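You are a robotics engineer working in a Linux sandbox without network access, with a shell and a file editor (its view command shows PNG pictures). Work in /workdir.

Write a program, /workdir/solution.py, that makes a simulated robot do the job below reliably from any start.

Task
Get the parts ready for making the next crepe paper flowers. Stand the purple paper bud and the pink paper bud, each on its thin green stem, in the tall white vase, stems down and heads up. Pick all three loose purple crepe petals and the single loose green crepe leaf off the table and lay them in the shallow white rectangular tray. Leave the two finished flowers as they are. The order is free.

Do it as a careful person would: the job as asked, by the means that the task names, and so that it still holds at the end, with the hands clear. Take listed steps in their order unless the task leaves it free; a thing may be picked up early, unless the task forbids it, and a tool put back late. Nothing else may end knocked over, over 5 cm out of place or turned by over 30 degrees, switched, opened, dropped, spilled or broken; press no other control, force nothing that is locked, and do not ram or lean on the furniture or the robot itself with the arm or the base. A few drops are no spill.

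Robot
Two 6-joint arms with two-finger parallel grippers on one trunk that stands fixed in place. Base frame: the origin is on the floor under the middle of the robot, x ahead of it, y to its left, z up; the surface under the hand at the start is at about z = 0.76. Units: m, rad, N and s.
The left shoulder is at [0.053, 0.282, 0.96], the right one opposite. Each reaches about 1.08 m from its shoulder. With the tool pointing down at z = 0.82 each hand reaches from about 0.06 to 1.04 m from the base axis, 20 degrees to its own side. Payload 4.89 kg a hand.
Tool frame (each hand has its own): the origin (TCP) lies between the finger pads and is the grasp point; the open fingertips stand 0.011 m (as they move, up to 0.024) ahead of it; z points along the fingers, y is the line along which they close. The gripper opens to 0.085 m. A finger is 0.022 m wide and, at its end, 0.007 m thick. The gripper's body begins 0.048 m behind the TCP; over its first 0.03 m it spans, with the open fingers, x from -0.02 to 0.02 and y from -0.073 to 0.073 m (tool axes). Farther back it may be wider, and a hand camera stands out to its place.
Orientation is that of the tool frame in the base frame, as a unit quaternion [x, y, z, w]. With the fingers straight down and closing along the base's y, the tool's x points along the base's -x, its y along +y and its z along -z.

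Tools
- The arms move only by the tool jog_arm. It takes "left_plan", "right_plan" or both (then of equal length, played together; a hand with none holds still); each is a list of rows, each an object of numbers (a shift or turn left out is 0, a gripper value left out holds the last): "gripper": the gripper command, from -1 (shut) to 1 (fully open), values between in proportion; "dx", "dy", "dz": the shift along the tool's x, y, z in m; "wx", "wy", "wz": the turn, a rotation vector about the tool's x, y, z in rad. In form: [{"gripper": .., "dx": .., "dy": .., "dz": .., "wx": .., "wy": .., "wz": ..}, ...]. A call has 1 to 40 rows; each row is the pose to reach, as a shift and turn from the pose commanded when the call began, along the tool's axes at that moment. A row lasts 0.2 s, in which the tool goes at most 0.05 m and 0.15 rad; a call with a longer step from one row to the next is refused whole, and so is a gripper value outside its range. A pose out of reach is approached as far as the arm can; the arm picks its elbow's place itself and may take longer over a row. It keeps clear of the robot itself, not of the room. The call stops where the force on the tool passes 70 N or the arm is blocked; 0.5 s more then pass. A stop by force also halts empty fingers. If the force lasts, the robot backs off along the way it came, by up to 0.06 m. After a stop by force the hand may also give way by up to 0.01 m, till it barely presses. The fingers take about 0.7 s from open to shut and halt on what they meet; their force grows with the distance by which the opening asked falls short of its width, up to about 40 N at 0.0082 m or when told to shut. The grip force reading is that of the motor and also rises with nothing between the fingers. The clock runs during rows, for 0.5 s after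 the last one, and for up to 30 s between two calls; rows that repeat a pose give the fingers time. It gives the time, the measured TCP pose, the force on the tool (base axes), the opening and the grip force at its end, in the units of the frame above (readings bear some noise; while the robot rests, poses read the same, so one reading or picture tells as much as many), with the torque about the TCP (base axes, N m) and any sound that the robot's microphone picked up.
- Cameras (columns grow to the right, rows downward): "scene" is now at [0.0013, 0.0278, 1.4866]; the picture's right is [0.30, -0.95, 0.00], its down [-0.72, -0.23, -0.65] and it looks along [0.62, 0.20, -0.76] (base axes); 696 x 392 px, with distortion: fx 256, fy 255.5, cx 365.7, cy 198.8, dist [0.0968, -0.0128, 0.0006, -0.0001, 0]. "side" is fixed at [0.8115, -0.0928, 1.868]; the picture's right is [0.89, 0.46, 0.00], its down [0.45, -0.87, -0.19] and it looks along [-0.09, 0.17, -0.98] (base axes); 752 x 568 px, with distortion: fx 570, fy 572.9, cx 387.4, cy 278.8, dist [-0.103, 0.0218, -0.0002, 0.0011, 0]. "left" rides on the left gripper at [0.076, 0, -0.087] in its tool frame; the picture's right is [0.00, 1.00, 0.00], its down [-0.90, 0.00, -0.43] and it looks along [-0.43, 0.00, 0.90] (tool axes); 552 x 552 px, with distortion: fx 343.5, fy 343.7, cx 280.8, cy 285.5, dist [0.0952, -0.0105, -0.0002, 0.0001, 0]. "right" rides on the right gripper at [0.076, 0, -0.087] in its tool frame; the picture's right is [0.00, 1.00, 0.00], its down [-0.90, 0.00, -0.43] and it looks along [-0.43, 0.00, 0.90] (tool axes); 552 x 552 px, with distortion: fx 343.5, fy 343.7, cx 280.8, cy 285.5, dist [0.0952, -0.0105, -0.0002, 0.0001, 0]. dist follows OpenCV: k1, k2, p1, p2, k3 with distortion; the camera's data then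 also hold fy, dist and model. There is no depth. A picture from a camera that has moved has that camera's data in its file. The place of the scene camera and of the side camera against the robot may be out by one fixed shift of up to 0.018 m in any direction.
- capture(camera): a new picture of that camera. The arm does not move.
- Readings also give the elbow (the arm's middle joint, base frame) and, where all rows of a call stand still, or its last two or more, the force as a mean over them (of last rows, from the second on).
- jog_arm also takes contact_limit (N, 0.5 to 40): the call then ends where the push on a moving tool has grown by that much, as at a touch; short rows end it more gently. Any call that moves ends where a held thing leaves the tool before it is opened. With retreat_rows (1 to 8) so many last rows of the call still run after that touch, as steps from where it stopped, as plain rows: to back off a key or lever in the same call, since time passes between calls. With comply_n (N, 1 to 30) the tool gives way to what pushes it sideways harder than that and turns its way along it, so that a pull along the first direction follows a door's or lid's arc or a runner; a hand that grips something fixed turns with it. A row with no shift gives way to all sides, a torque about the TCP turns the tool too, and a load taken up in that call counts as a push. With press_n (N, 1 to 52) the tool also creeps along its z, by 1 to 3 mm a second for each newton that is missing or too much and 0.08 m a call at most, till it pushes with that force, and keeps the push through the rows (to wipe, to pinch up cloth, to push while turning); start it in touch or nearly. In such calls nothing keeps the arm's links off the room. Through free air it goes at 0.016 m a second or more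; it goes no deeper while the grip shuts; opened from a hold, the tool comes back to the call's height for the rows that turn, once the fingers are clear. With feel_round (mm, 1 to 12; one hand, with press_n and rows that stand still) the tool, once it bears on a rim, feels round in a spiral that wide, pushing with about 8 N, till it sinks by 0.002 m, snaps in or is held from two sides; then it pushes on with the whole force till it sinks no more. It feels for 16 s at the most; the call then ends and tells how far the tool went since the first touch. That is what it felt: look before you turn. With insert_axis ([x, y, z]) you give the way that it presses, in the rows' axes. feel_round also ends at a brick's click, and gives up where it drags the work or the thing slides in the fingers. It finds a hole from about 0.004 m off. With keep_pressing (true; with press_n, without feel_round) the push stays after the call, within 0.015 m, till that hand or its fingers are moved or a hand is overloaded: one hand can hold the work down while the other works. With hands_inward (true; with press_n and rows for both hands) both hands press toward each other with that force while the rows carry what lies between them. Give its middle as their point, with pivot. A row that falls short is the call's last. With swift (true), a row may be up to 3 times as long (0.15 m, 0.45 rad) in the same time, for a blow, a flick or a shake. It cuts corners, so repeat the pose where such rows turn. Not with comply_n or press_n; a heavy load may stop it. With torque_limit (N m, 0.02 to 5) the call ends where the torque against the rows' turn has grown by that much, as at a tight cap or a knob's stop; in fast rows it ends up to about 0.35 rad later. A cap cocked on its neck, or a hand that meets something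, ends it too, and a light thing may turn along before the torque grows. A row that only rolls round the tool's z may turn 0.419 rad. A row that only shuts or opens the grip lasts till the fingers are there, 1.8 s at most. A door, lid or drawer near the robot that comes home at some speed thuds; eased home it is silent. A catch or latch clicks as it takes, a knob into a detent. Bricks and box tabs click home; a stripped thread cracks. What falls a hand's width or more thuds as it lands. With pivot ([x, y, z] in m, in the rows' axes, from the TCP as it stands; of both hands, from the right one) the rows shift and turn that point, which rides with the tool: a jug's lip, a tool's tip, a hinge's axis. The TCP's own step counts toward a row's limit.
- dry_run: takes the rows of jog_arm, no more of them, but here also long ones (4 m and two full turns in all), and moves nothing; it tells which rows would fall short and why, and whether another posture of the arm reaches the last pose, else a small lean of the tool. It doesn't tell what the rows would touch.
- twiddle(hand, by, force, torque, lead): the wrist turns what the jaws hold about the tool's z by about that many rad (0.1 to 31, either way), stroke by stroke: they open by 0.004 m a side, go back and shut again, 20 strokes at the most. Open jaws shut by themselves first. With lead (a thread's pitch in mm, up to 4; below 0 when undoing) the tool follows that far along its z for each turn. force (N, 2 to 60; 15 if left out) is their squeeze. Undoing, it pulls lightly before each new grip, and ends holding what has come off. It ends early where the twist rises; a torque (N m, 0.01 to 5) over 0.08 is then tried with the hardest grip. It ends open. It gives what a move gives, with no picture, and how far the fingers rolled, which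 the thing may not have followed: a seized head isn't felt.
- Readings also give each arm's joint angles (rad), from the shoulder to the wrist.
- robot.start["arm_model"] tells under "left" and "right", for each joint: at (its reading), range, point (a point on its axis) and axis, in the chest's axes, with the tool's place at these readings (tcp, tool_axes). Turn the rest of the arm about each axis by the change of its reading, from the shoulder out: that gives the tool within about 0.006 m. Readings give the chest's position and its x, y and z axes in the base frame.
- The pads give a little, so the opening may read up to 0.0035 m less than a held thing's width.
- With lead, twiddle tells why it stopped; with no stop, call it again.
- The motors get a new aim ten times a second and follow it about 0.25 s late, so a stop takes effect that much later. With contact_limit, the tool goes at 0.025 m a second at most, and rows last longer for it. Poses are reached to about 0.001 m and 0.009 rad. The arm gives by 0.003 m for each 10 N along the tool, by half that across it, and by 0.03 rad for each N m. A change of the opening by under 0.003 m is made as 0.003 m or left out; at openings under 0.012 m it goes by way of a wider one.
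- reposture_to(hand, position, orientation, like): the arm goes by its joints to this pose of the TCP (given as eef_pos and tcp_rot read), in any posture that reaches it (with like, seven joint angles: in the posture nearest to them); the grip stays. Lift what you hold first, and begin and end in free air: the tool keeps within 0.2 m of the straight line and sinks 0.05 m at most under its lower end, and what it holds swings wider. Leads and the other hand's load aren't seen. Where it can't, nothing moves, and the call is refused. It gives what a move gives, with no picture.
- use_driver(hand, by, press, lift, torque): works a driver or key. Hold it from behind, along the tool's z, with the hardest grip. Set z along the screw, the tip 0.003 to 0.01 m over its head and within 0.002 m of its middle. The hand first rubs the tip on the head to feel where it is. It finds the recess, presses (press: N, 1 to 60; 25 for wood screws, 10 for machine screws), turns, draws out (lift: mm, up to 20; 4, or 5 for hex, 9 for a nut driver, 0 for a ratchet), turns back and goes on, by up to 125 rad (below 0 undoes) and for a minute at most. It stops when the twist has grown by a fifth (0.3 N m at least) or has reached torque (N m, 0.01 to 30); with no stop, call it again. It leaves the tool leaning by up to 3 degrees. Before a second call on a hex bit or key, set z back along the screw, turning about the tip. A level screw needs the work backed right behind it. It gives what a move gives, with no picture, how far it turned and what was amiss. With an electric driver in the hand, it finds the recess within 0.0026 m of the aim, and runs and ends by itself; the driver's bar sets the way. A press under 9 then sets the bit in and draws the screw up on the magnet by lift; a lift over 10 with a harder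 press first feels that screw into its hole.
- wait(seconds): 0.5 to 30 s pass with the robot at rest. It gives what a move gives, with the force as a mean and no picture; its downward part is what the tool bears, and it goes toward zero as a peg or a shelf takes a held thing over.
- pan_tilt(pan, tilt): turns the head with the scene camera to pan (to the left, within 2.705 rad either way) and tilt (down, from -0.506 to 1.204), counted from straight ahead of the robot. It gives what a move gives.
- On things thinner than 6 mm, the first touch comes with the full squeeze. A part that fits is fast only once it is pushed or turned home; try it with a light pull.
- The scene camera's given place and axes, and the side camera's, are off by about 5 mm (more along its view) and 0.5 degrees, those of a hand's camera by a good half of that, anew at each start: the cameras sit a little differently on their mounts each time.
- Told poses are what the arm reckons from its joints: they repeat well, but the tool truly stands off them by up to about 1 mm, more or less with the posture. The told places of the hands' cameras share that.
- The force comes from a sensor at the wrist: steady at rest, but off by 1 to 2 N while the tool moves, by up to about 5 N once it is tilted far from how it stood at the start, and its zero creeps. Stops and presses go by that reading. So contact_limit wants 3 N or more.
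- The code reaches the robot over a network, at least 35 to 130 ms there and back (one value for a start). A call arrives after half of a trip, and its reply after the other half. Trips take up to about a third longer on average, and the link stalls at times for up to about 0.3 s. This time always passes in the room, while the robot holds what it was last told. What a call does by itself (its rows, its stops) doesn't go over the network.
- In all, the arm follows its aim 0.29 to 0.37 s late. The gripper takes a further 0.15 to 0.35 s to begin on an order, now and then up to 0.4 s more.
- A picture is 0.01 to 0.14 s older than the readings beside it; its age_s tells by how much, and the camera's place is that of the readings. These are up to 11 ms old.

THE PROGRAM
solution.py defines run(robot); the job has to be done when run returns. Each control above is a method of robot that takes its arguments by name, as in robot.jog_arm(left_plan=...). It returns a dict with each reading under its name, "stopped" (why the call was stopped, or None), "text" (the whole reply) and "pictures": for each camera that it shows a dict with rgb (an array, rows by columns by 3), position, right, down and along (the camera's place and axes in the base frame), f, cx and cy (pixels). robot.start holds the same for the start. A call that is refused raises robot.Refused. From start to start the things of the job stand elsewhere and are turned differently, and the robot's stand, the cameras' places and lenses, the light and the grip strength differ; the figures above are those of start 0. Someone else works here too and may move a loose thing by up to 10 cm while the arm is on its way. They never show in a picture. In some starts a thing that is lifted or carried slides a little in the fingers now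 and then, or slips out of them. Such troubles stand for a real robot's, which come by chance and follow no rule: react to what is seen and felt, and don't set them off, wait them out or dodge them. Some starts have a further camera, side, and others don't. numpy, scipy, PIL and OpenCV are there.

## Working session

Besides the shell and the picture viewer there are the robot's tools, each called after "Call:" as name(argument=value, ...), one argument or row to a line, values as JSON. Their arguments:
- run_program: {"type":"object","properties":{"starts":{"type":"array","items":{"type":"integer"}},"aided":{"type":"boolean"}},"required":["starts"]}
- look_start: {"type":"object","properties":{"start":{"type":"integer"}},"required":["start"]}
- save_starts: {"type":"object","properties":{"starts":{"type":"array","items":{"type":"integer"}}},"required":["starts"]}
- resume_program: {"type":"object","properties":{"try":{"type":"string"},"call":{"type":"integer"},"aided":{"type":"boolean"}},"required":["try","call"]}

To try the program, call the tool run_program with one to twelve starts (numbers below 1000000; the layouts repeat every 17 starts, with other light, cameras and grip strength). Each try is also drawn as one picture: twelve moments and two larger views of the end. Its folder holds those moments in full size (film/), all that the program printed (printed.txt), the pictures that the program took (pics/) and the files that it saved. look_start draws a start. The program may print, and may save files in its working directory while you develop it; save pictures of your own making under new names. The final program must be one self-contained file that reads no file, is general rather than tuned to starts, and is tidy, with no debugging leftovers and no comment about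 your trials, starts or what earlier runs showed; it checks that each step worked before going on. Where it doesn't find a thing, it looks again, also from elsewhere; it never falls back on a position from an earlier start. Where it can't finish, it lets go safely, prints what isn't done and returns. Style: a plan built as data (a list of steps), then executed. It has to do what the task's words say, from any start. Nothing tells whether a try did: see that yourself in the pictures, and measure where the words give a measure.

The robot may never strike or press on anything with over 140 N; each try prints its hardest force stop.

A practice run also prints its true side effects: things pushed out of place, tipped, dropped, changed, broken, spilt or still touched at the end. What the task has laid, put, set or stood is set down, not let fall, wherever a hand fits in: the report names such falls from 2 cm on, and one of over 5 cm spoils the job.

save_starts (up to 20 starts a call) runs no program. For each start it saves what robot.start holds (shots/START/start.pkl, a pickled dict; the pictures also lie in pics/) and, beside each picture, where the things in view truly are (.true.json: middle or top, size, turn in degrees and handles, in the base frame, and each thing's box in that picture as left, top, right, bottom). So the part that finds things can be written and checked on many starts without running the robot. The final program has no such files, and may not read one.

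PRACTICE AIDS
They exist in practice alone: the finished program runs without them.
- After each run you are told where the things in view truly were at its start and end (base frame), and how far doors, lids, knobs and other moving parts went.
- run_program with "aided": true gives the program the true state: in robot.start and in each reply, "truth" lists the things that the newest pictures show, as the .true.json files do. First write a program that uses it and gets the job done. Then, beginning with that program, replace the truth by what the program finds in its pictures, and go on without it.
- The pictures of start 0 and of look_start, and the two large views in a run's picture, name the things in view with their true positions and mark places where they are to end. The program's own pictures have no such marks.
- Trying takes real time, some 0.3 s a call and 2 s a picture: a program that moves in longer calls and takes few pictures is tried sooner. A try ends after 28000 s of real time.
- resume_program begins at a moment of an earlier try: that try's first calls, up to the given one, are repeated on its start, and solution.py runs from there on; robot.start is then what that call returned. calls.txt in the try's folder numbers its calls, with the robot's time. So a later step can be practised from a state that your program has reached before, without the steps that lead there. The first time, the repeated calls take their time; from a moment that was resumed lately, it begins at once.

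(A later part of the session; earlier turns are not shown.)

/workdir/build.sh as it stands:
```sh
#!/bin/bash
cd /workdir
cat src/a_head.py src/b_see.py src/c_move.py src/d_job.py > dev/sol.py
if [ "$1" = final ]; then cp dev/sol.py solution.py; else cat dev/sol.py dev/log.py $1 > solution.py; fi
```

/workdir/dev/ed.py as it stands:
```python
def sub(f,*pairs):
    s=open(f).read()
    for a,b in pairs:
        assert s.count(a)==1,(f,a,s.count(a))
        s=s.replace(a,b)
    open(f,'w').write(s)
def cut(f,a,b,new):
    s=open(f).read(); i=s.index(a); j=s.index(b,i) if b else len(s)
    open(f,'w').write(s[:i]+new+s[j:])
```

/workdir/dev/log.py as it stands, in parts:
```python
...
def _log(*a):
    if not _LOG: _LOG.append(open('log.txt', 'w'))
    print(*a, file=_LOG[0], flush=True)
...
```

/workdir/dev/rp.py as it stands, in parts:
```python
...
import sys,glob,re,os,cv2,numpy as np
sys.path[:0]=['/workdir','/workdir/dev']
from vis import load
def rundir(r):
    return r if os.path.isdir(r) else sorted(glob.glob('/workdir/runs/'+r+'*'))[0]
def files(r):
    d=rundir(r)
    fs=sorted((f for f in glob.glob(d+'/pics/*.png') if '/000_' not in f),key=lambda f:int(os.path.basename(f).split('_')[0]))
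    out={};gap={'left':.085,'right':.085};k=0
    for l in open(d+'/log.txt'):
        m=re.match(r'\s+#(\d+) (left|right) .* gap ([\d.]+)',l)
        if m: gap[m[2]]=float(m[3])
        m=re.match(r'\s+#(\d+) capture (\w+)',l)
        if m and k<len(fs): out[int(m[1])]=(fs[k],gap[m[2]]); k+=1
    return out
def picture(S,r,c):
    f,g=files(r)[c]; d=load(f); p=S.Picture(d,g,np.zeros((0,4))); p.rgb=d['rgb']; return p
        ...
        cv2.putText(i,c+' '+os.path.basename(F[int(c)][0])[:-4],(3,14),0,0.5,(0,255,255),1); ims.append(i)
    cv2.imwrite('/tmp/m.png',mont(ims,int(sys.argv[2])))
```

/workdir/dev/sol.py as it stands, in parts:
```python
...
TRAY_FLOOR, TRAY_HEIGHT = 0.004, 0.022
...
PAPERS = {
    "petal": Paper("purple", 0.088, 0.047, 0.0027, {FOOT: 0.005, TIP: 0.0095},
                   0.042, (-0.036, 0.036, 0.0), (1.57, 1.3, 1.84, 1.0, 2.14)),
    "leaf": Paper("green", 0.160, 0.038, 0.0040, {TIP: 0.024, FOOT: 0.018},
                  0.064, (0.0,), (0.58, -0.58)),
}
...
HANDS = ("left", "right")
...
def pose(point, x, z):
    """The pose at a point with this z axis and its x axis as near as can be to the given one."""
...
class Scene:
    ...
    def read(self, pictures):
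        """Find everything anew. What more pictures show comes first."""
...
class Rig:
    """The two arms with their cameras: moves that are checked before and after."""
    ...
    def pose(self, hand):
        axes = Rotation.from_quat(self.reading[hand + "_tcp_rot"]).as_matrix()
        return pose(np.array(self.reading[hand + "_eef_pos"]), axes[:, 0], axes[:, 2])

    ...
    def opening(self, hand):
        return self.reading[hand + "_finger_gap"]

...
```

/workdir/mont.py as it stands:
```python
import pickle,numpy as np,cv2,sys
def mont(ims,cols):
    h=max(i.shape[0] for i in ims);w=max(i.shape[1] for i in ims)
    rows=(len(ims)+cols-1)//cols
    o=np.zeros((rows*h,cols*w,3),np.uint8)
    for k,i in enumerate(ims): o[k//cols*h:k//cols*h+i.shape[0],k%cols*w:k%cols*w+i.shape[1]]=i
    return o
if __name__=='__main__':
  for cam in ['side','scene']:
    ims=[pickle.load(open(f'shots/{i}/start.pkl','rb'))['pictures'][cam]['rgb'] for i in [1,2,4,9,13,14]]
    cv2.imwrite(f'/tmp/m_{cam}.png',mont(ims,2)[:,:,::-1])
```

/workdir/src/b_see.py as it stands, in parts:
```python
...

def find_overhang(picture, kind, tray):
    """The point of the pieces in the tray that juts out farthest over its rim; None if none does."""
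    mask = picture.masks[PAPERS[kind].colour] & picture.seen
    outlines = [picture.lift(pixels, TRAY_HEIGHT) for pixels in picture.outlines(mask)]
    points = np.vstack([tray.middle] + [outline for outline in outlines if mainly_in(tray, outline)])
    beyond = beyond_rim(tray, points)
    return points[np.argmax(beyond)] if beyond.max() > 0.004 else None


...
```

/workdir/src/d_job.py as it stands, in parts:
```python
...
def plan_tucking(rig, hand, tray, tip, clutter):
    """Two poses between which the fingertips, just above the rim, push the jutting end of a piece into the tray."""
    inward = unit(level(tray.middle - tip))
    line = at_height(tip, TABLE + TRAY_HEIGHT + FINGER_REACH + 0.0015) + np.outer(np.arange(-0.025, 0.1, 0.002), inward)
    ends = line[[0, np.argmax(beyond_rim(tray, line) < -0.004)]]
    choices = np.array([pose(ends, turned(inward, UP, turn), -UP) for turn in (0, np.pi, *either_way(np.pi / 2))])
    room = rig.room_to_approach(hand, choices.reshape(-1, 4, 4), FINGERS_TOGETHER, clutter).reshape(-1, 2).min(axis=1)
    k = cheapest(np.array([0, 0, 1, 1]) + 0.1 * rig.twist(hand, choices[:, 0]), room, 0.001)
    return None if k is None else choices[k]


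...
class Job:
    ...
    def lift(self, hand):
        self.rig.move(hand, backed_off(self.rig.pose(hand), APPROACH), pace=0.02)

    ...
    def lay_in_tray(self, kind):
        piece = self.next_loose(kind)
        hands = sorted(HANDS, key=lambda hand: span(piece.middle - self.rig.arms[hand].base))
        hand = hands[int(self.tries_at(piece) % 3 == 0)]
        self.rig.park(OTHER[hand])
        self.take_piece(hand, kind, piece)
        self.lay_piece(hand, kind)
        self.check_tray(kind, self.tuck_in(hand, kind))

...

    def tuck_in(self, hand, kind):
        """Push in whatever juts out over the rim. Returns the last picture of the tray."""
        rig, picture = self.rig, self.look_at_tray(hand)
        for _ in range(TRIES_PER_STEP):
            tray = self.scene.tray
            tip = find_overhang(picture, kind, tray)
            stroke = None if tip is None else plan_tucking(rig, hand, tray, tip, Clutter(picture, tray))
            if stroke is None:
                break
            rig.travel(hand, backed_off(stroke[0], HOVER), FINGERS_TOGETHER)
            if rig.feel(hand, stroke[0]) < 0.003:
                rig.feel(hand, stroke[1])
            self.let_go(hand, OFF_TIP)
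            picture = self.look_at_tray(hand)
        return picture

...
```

Call:
run_program(
  starts=[172,173,175,176,179],
  aided=true,
)

```text
start 172: the program ran to its end; ended at 338 s after 204 calls; force stops 0; side effects: none; picture: runs/027_start172/film.png
truly, at the start (base frame, m): paper bud middle [0.884, 0.026, 0.767], turned -88.0 degrees; tall vase middle [0.735, -0.237, 0.855], turned -89.0 degrees; paper bud middle [0.925, 0.031, 0.767], turned -91.0 degrees; crepe petal middle [0.837, -0.314, 0.761], its own corners [[0.824, -0.289, 0.762], [0.818, -0.329, 0.762], [0.853, -0.333, 0.762], [0.855, -0.292, 0.762]], 100% lying open; petal tray middle [0.475, -0.082, 0.771], turned -18.0 degrees; crepe petal middle [0.667, -0.068, 0.761], its own corners [[0.641, -0.08, 0.762], [0.681, -0.089, 0.762], [0.687, -0.053, 0.762], [0.646, -0.048, 0.761]], 100% lying open; crepe petal middle [0.763, 0.056, 0.761], its own corners [[0.741, 0.038, 0.762], [0.781, 0.039, 0.762], [0.778, 0.075, 0.762], [0.738, 0.07, 0.761]], 100% lying open; crepe leaf middle [0.6, -0.35, 0.762], its own corners [[0.557, -0.364, 0.76], [0.631, -0.364, 0.76], [0.63, -0.336, 0.766], [0.556, -0.34, 0.766]], 100% lying open
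truly, at the end (base frame, m): paper bud middle [0.884, 0.026, 0.767], turned -88.0 degrees; tall vase middle [0.735, -0.237, 0.855], turned -89.0 degrees; paper bud middle [0.925, 0.031, 0.767], turned -91.0 degrees; crepe petal middle [0.508, -0.072, 0.773], its own corners [[0.488, -0.057, 0.765], [0.504, -0.093, 0.771], [0.525, -0.084, 0.768], [0.514, -0.045, 0.767]], 89% lying open; petal tray middle [0.474, -0.084, 0.771], turned -18.0 degrees; crepe petal middle [0.465, -0.044, 0.775], its own corners [[0.486, -0.028, 0.768], [0.445, -0.031, 0.77], [0.453, -0.063, 0.775], [0.492, -0.051, 0.773]], 95% lying open; crepe petal middle [0.437, -0.057, 0.772], its own corners [[0.444, -0.082, 0.77], [0.456, -0.044, 0.765], [0.424, -0.039, 0.765], [0.422, -0.079, 0.771]], 93% lying open; crepe leaf middle [0.467, -0.119, 0.769], its own corners [[0.424, -0.129, 0.765], [0.497, -0.133, 0.771], [0.499, -0.108, 0.773], [0.425, -0.105, 0.769]], 100% lying open
truly, parts that move: glue gun switch turns from -12 (shut) to 12 (open) degrees: -12 at the start, -12 to -12 on the way, -12 at the end; glue gun trigger turns from 0 (shut) to 18 (open) degrees: -0 at the start, -0 to -0 on the way, -0 at the end; wire stand turns from 0 (shut) to 95 (open) degrees: 0.1 at the start, 0.1 to 0.1 on the way, 0.1 at the end; pliers handle turns from 0 (shut) to 24 (open) degrees: 12 at the start, 12 to 12 on the way, 12 at the end
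The petals and the leaf lie in the tray, and both buds stand in the vase.

start 173: the program ran to its end; ended at 329 s after 197 calls; force stops 0; side effects: none; picture: runs/027_start173/film.png
truly, at the start (base frame, m): paper bud middle [0.884, 0.076, 0.767], turned -88.0 degrees; tall vase middle [0.784, -0.054, 0.855], turned 74.0 degrees; paper bud middle [0.925, 0.081, 0.767], turned -91.0 degrees; crepe petal middle [0.837, -0.264, 0.761], its own corners [[0.824, -0.239, 0.762], [0.818, -0.279, 0.762], [0.853, -0.283, 0.762], [0.855, -0.242, 0.762]], 100% lying open; petal tray middle [0.449, 0.13, 0.771], turned 52.0 degrees; crepe petal middle [0.667, -0.018, 0.761], its own corners [[0.641, -0.029, 0.762], [0.681, -0.039, 0.762], [0.687, -0.003, 0.762], [0.646, 0.002, 0.761]], 100% lying open; crepe petal middle [0.763, 0.106, 0.761], its own corners [[0.741, 0.088, 0.762], [0.781, 0.09, 0.762], [0.778, 0.125, 0.762], [0.738, 0.12, 0.761]], 100% lying open; crepe leaf middle [0.6, -0.3, 0.762], its own corners [[0.557, -0.314, 0.76], [0.631, -0.313, 0.76], [0.63, -0.286, 0.766], [0.557, -0.29, 0.766]], 100% lying open
truly, at the end (base frame, m): paper bud middle [0.884, 0.076, 0.767], turned -88.0 degrees; tall vase middle [0.784, -0.054, 0.855], turned 74.0 degrees; paper bud middle [0.925, 0.081, 0.767], turned -91.0 degrees; crepe petal middle [0.413, 0.109, 0.771], its own corners [[0.401, 0.133, 0.768], [0.397, 0.092, 0.766], [0.429, 0.094, 0.766], [0.423, 0.134, 0.769]], 99% lying open; petal tray middle [0.449, 0.13, 0.771], turned 52.0 degrees; crepe petal middle [0.462, 0.119, 0.773], its own corners [[0.437, 0.122, 0.764], [0.467, 0.096, 0.773], [0.485, 0.123, 0.772], [0.449, 0.14, 0.764]], 95% lying open; crepe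 petal middle [0.486, 0.151, 0.769], its own corners [[0.46, 0.143, 0.766], [0.499, 0.132, 0.767], [0.504, 0.165, 0.765], [0.463, 0.167, 0.767]], 98% lying open; crepe leaf middle [0.415, 0.154, 0.769], its own corners [[0.395, 0.115, 0.764], [0.444, 0.17, 0.77], [0.426, 0.186, 0.774], [0.377, 0.131, 0.77]], 100% lying open
truly, parts that move: glue gun switch turns from -12 (shut) to 12 (open) degrees: -12 at the start, -12 to -12 on the way, -12 at the end; glue gun trigger turns from 0 (shut) to 18 (open) degrees: -0 at the start, -0 to -0 on the way, -0 at the end; wire stand turns from 0 (shut) to 95 (open) degrees: 0.1 at the start, 0.1 to 0.1 on the way, 0.1 at the end; pliers handle turns from 0 (shut) to 24 (open) degrees: 12 at the start, 12 to 12 on the way, 12 at the end
The petals and the leaf lie in the tray, and both buds stand in the vase.

start 175: the program ran to its end; ended at 306 s after 174 calls; force stops 0; side effects: none; picture: runs/027_start175/film.png
truly, at the start (base frame, m): paper bud middle [0.834, 0.176, 0.767], turned -88.0 degrees; tall vase middle [0.657, -0.103, 0.855], turned -37.0 degrees; paper bud middle [0.875, 0.181, 0.767], turned -91.0 degrees; crepe petal middle [0.787, -0.164, 0.761], its own corners [[0.774, -0.139, 0.762], [0.768, -0.179, 0.762], [0.803, -0.183, 0.762], [0.805, -0.142, 0.762]], 100% lying open; petal tray middle [0.417, 0.156, 0.771], turned -35.0 degrees; crepe petal middle [0.617, 0.082, 0.761], its own corners [[0.591, 0.071, 0.762], [0.631, 0.061, 0.762], [0.637, 0.097, 0.762], [0.596, 0.102, 0.761]], 100% lying open; crepe petal middle [0.713, 0.206, 0.761], its own corners [[0.691, 0.188, 0.762], [0.731, 0.19, 0.762], [0.728, 0.225, 0.762], [0.688, 0.22, 0.761]], 100% lying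 open; crepe leaf middle [0.55, -0.2, 0.762], its own corners [[0.507, -0.214, 0.76], [0.581, -0.213, 0.76], [0.58, -0.186, 0.766], [0.507, -0.19, 0.766]], 100% lying open
truly, at the end (base frame, m): paper bud middle [0.834, 0.176, 0.767], turned -88.0 degrees; tall vase middle [0.657, -0.103, 0.855], turned -37.0 degrees; paper bud middle [0.875, 0.181, 0.767], turned -91.0 degrees; crepe petal middle [0.381, 0.162, 0.771], its own corners [[0.405, 0.174, 0.768], [0.364, 0.177, 0.765], [0.366, 0.145, 0.765], [0.406, 0.152, 0.769]], 97% lying open; petal tray middle [0.417, 0.156, 0.771], turned -35.0 degrees; crepe petal middle [0.395, 0.143, 0.784], its own corners [[0.402, 0.118, 0.781], [0.413, 0.157, 0.783], [0.384, 0.161, 0.776], [0.384, 0.121, 0.776]], 86% lying open; crepe petal middle [0.443, 0.165, 0.779], its own corners [[0.43, 0.142, 0.772], [0.466, 0.16, 0.777], [0.448, 0.188, 0.777], [0.417, 0.162, 0.772]], 93% lying open; crepe leaf middle [0.454, 0.157, 0.775], its own corners [[0.412, 0.15, 0.768], [0.483, 0.142, 0.778], [0.485, 0.17, 0.78], [0.412, 0.17, 0.769]], 100% lying open
truly, parts that move: glue gun trigger turns from 0 (shut) to 18 (open) degrees: -0 at the start, -0 to -0 on the way, -0 at the end; glue gun switch turns from -12 (shut) to 12 (open) degrees: -12 at the start, -12 to -12 on the way, -12 at the end; wire stand turns from 0 (shut) to 95 (open) degrees: 0.1 at the start, 0.1 to 0.1 on the way, 0.1 at the end; top right bits cabinet drawer slides from 0 (shut) to 94 (open) mm: 0 at the start, 0 to 0 on the way, 0 at the end
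The petals and the leaf lie in the tray, and both buds stand in the vase.

start 176: the program ran to its end; ended at 387 s after 235 calls; force stops 0; side effects: none; picture: runs/027_start176/film.png
truly, at the start (base frame, m): paper bud middle [0.934, 0.126, 0.767], turned -88.0 degrees; tall vase middle [0.768, -0.057, 0.855], turned 60.0 degrees; paper bud middle [0.975, 0.131, 0.767], turned -91.0 degrees; crepe petal middle [0.887, -0.214, 0.761], its own corners [[0.874, -0.189, 0.762], [0.868, -0.229, 0.762], [0.903, -0.233, 0.762], [0.905, -0.192, 0.762]], 100% lying open; petal tray middle [0.541, -0.017, 0.771], turned -16.0 degrees; crepe petal middle [0.717, 0.032, 0.761], its own corners [[0.691, 0.021, 0.762], [0.731, 0.011, 0.762], [0.737, 0.047, 0.762], [0.696, 0.052, 0.761]], 100% lying open; crepe petal middle [0.813, 0.156, 0.761], its own corners [[0.791, 0.138, 0.762], [0.831, 0.14, 0.762], [0.828, 0.175, 0.762], [0.788, 0.17, 0.761]], 100% lying open; crepe leaf middle [0.65, -0.25, 0.762], its own corners [[0.607, -0.264, 0.76], [0.681, -0.263, 0.76], [0.68, -0.236, 0.766], [0.607, -0.24, 0.766]], 100% lying open
truly, at the end (base frame, m): paper bud middle [0.934, 0.126, 0.767], turned -88.0 degrees; tall vase middle [0.768, -0.057, 0.855], turned 60.0 degrees; paper bud middle [0.975, 0.131, 0.767], turned -91.0 degrees; crepe petal middle [0.524, -0.032, 0.773], its own corners [[0.503, -0.047, 0.771], [0.519, -0.01, 0.773], [0.538, -0.023, 0.787], [0.515, -0.055, 0.78]], 74% lying open; petal tray middle [0.538, -0.026, 0.771], turned -18.0 degrees; crepe petal middle [0.576, -0.023, 0.771], its own corners [[0.59, -0.045, 0.767], [0.59, -0.004, 0.766], [0.558, -0.009, 0.766], [0.568, -0.048, 0.768]], 93% lying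 open; crepe petal middle [0.488, -0.031, 0.771], its own corners [[0.475, -0.054, 0.77], [0.51, -0.035, 0.765], [0.491, -0.009, 0.767], [0.462, -0.037, 0.766]], 91% lying open; crepe leaf middle [0.545, -0.048, 0.773], its own corners [[0.506, -0.034, 0.765], [0.566, -0.076, 0.772], [0.573, -0.06, 0.771], [0.52, -0.014, 0.769]], 100% lying open
truly, parts that move: glue gun switch turns from -12 (shut) to 12 (open) degrees: -12 at the start, -12 to -12 on the way, -12 at the end; glue gun trigger turns from 0 (shut) to 18 (open) degrees: -0 at the start, -0 to -0 on the way, -0 at the end; wire stand turns from 0 (shut) to 95 (open) degrees: 0.1 at the start, 0.1 to 0.1 on the way, 0.1 at the end
leaf: the leaf is not to be seen in the tray
petal: the petal is not to be seen in the tray
The petals and the leaf lie in the tray, and both buds stand in the vase.

start 179: the program ran to its end; ended at 269 s after 163 calls; force stops 0; side effects: none; picture: runs/027_start179/film.png
truly, at the start (base frame, m): paper bud middle [0.784, -0.024, 0.767], turned -88.0 degrees; tall vase middle [0.858, -0.219, 0.855], turned 176.0 degrees; paper bud middle [0.825, -0.019, 0.767], turned -91.0 degrees; crepe petal middle [0.737, -0.364, 0.761], its own corners [[0.724, -0.339, 0.762], [0.718, -0.379, 0.762], [0.753, -0.383, 0.762], [0.755, -0.342, 0.762]], 100% lying open; petal tray middle [0.524, -0.248, 0.771], turned -12.0 degrees; crepe petal middle [0.567, -0.118, 0.761], its own corners [[0.541, -0.129, 0.762], [0.581, -0.139, 0.762], [0.587, -0.103, 0.762], [0.546, -0.098, 0.761]], 100% lying open; crepe petal middle [0.663, 0.006, 0.761], its own corners [[0.641, -0.012, 0.762], [0.681, -0.01, 0.762], [0.678, 0.025, 0.762], [0.638, 0.02, 0.761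]], 100% lying open; crepe leaf middle [0.5, -0.4, 0.762], its own corners [[0.457, -0.414, 0.76], [0.531, -0.413, 0.76], [0.53, -0.386, 0.766], [0.457, -0.39, 0.766]], 100% lying open; glue gun switch middle [0.673, -0.622, 0.797], turned to -12.0 degrees (shut -12.0, open 12.0); glue gun middle [0.713, -0.638, 0.821], turned -90.0 degrees
truly, at the end (base frame, m): paper bud middle [0.784, -0.024, 0.767], turned -88.0 degrees; tall vase middle [0.858, -0.219, 0.855], turned 176.0 degrees; paper bud middle [0.825, -0.019, 0.767], turned -91.0 degrees; crepe petal middle [0.567, -0.29, 0.777], its own corners [[0.544, -0.276, 0.774], [0.562, -0.312, 0.781], [0.588, -0.297, 0.771], [0.563, -0.266, 0.766]], 92% lying open; petal tray middle [0.524, -0.249, 0.771], turned -12.0 degrees; crepe petal middle [0.534, -0.232, 0.774], its own corners [[0.521, -0.21, 0.765], [0.52, -0.25, 0.772], [0.552, -0.246, 0.774], [0.543, -0.207, 0.767]], 91% lying open; crepe petal middle [0.484, -0.252, 0.77], its own corners [[0.491, -0.277, 0.768], [0.503, -0.238, 0.766], [0.47, -0.233, 0.764], [0.468, -0.274, 0.77]], 97% lying open; crepe leaf middle [0.518, -0.24, 0.77], its own corners [[0.482, -0.215, 0.773], [0.53, -0.27, 0.777], [0.546, -0.257, 0.769], [0.5, -0.2, 0.765]], 100% lying open
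truly, parts that move: glue gun switch turns from -12 (shut) to 12 (open) degrees: -12 at the start, -12 to -12 on the way, -12 at the end; glue gun trigger turns from 0 (shut) to 18 (open) degrees: -0 at the start, -0 to -0 on the way, -0 at the end; wire stand turns from 0 (shut) to 95 (open) degrees: 0.1 at the start, 0.1 to 0.1 on the way, 0.1 at the end; pliers handle turns from 0 (shut) to 24 (open) degrees: 12 at the start, 12 to 12 on the way, 12 at the end; top right bits cabinet drawer slides from 0 (shut) to 94 (open) mm: 0 at the start, 0 to 0 on the way, 0 at the end
The petals and the leaf lie in the tray, and both buds stand in the vase.
```

```bash
cd /workdir; cat > dev/trays.py <<'E'
"""trays.py RUNPREFIX [all] -> montage of the last (or every) tray picture of each start"""
import sys,glob,re,cv2,numpy as np
sys.path[:0]=['/workdir','/workdir/dev']
import rp
from mont import mont
ims=[]; every=len(sys.argv)>2
for d in sorted(glob.glob('/workdir/runs/'+sys.argv[1]+'_*')):
    t=open(d+'/log.txt').read(); F=rp.files(d); cs=[]
    for m in re.finditer(r'= find_overhang (\S)',t):
        cs.append((int(re.findall(r'#(\d+) capture',t[:m.start()])[-1]),m[1]!='N'))
    for c,o in cs if every else cs[-1:]:
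        i=cv2.imread(F[c][0])[90:350,150:410]
        s=0.75 if every else 1.5
        i=cv2.resize(i,None,fx=s,fy=s,interpolation=cv2.INTER_CUBIC)
        cv2.putText(i,d.split('start')[-1]+' #%d'%c+' over'*o,(3,14),0,0.5,(0,255,255),1); ims.append(i)
cv2.imwrite('/tmp/m.png',mont(ims,9 if every else 3 if len(ims)<7 else 4))
E
python dev/trays.py 027 all; grep -c "plan_tucking None" runs/027*/log.txt
```

```text
runs/027_start172/log.txt:0
runs/027_start173/log.txt:0
runs/027_start175/log.txt:0
runs/027_start176/log.txt:0
runs/027_start179/log.txt:0
```

View /tmp/m.png

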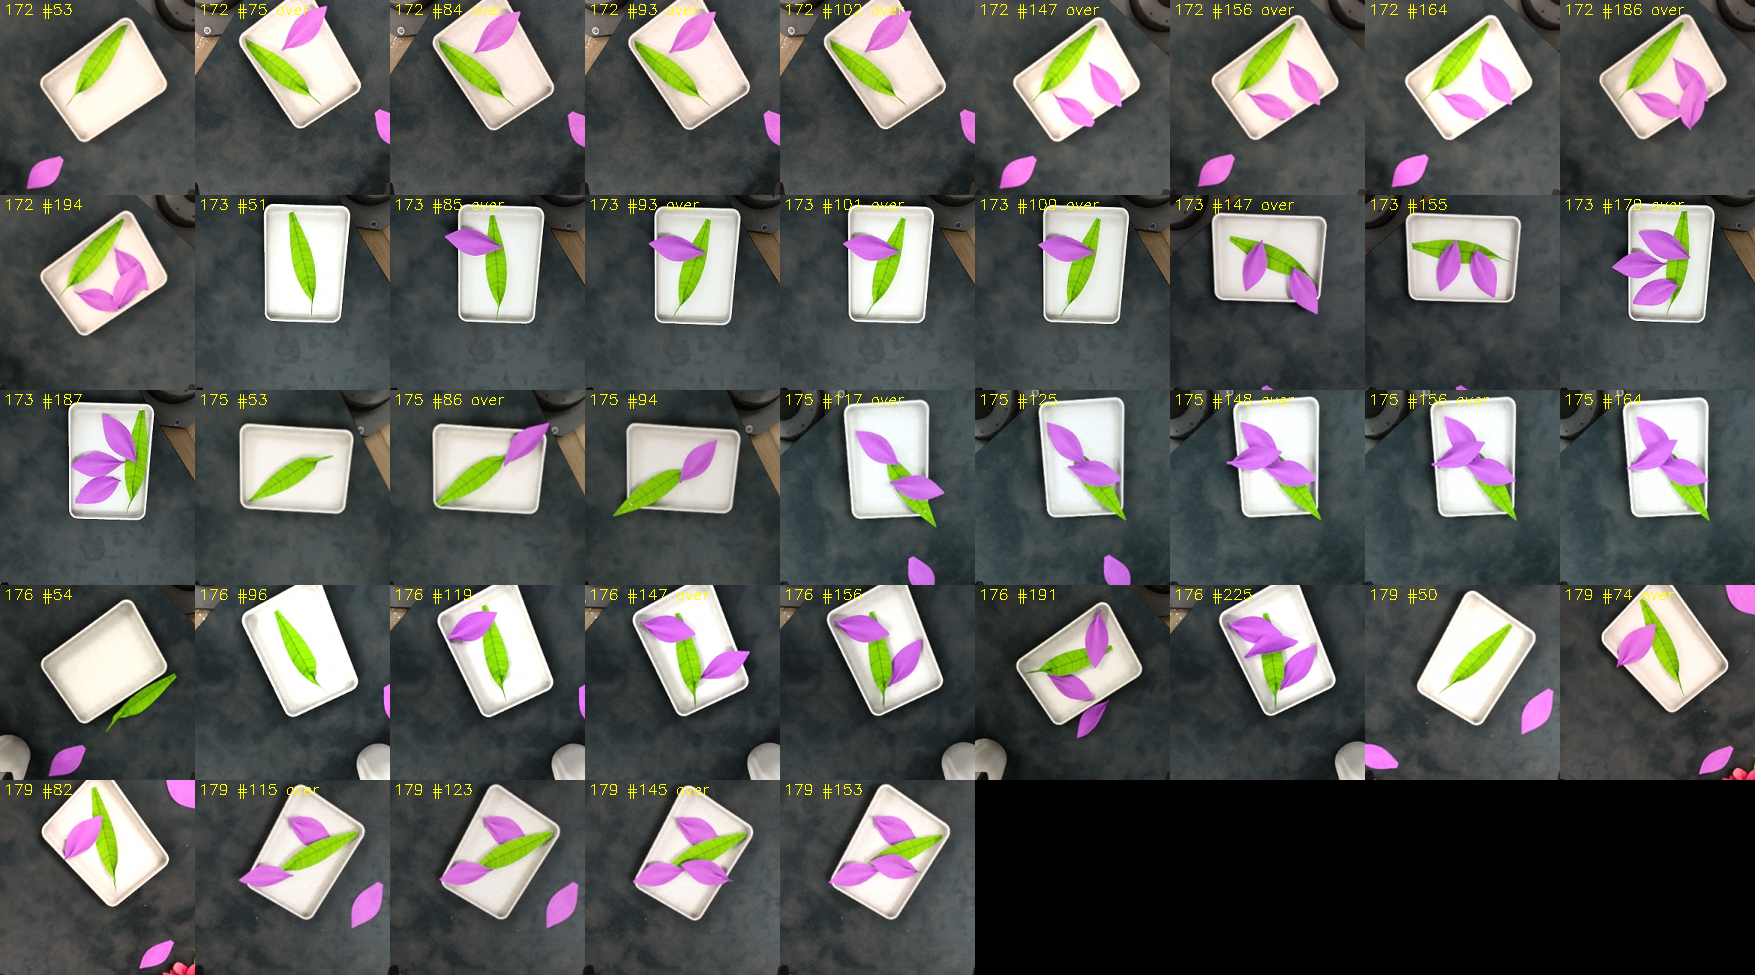

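```bash
cd /workdir; cat > /tmp/e.py <<'E'
import sys; sys.path.insert(0,'/workdir/dev')
from ed import *
sub('src/b_see.py',("def find_overhang(picture, kind, tray):","def find_overhang(picture, tray):"),
("""    mask = picture.masks[PAPERS[kind].colour] & picture.seen
    outlines = [picture.lift(pixels, TRAY_HEIGHT) for pixels in picture.outlines(mask)]
""","""    outlines = [picture.lift(pixels, TRAY_HEIGHT) for paper in PAPERS.values()
                for pixels in picture.outlines(picture.masks[paper.colour] & picture.seen)]
"""))
sub('src/d_job.py',("line) < -0.004)]]","line) < -0.012)]]"),("find_overhang(picture, kind, tray)","find_overhang(picture, tray)"),
("def tuck_in(self, hand, kind)","def tuck_in(self, hand)"),("self.tuck_in(hand, kind)","self.tuck_in(hand)"))
E
python /tmp/e.py; cat > dev/x_drop.py <<'E'

import random
_R = random.SystemRandom()
_MAXF = 9
_jog = Rig.jog
_left = {'paper': 1, 'bud': 2}
def _drop_jog(self, hand, rows, **o):
    load = self.loads[hand]
    cls = load and ('paper' if load.kind in PAPERS else 'bud')
    if load and len(rows) > 2 and 'dx' in rows[0] and self.opening(hand) < 0.012 and _left[cls] and _R.random() < (0.12 if cls == 'paper' else 0.13) and not (cls == 'bud' and all(self.opening(h) < 0.012 for h in HANDS)):
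        _left[cls] -= 1
        k = _R.randint(1, len(rows))
        _jog(self, hand, rows[:k], **o)
        _log('CHAOS drop', load.kind, self.pose(hand)[:3, 3]); print('CHAOS drop', load.kind, self.pose(hand)[:3, 3])
        _jog(self, hand, [{'gripper': -0.2}] * 3); _jog(self, hand, [{'gripper': -1}])
        self.reading = dict(self.reading, stopped='the held thing left the tool')
        return self.reading['stopped']
    return _jog(self, hand, rows, **o)
Rig.jog = _drop_jog
E
./build.sh dev/x_drop.py; python -c "import solution"
```

```text
(no output)
```

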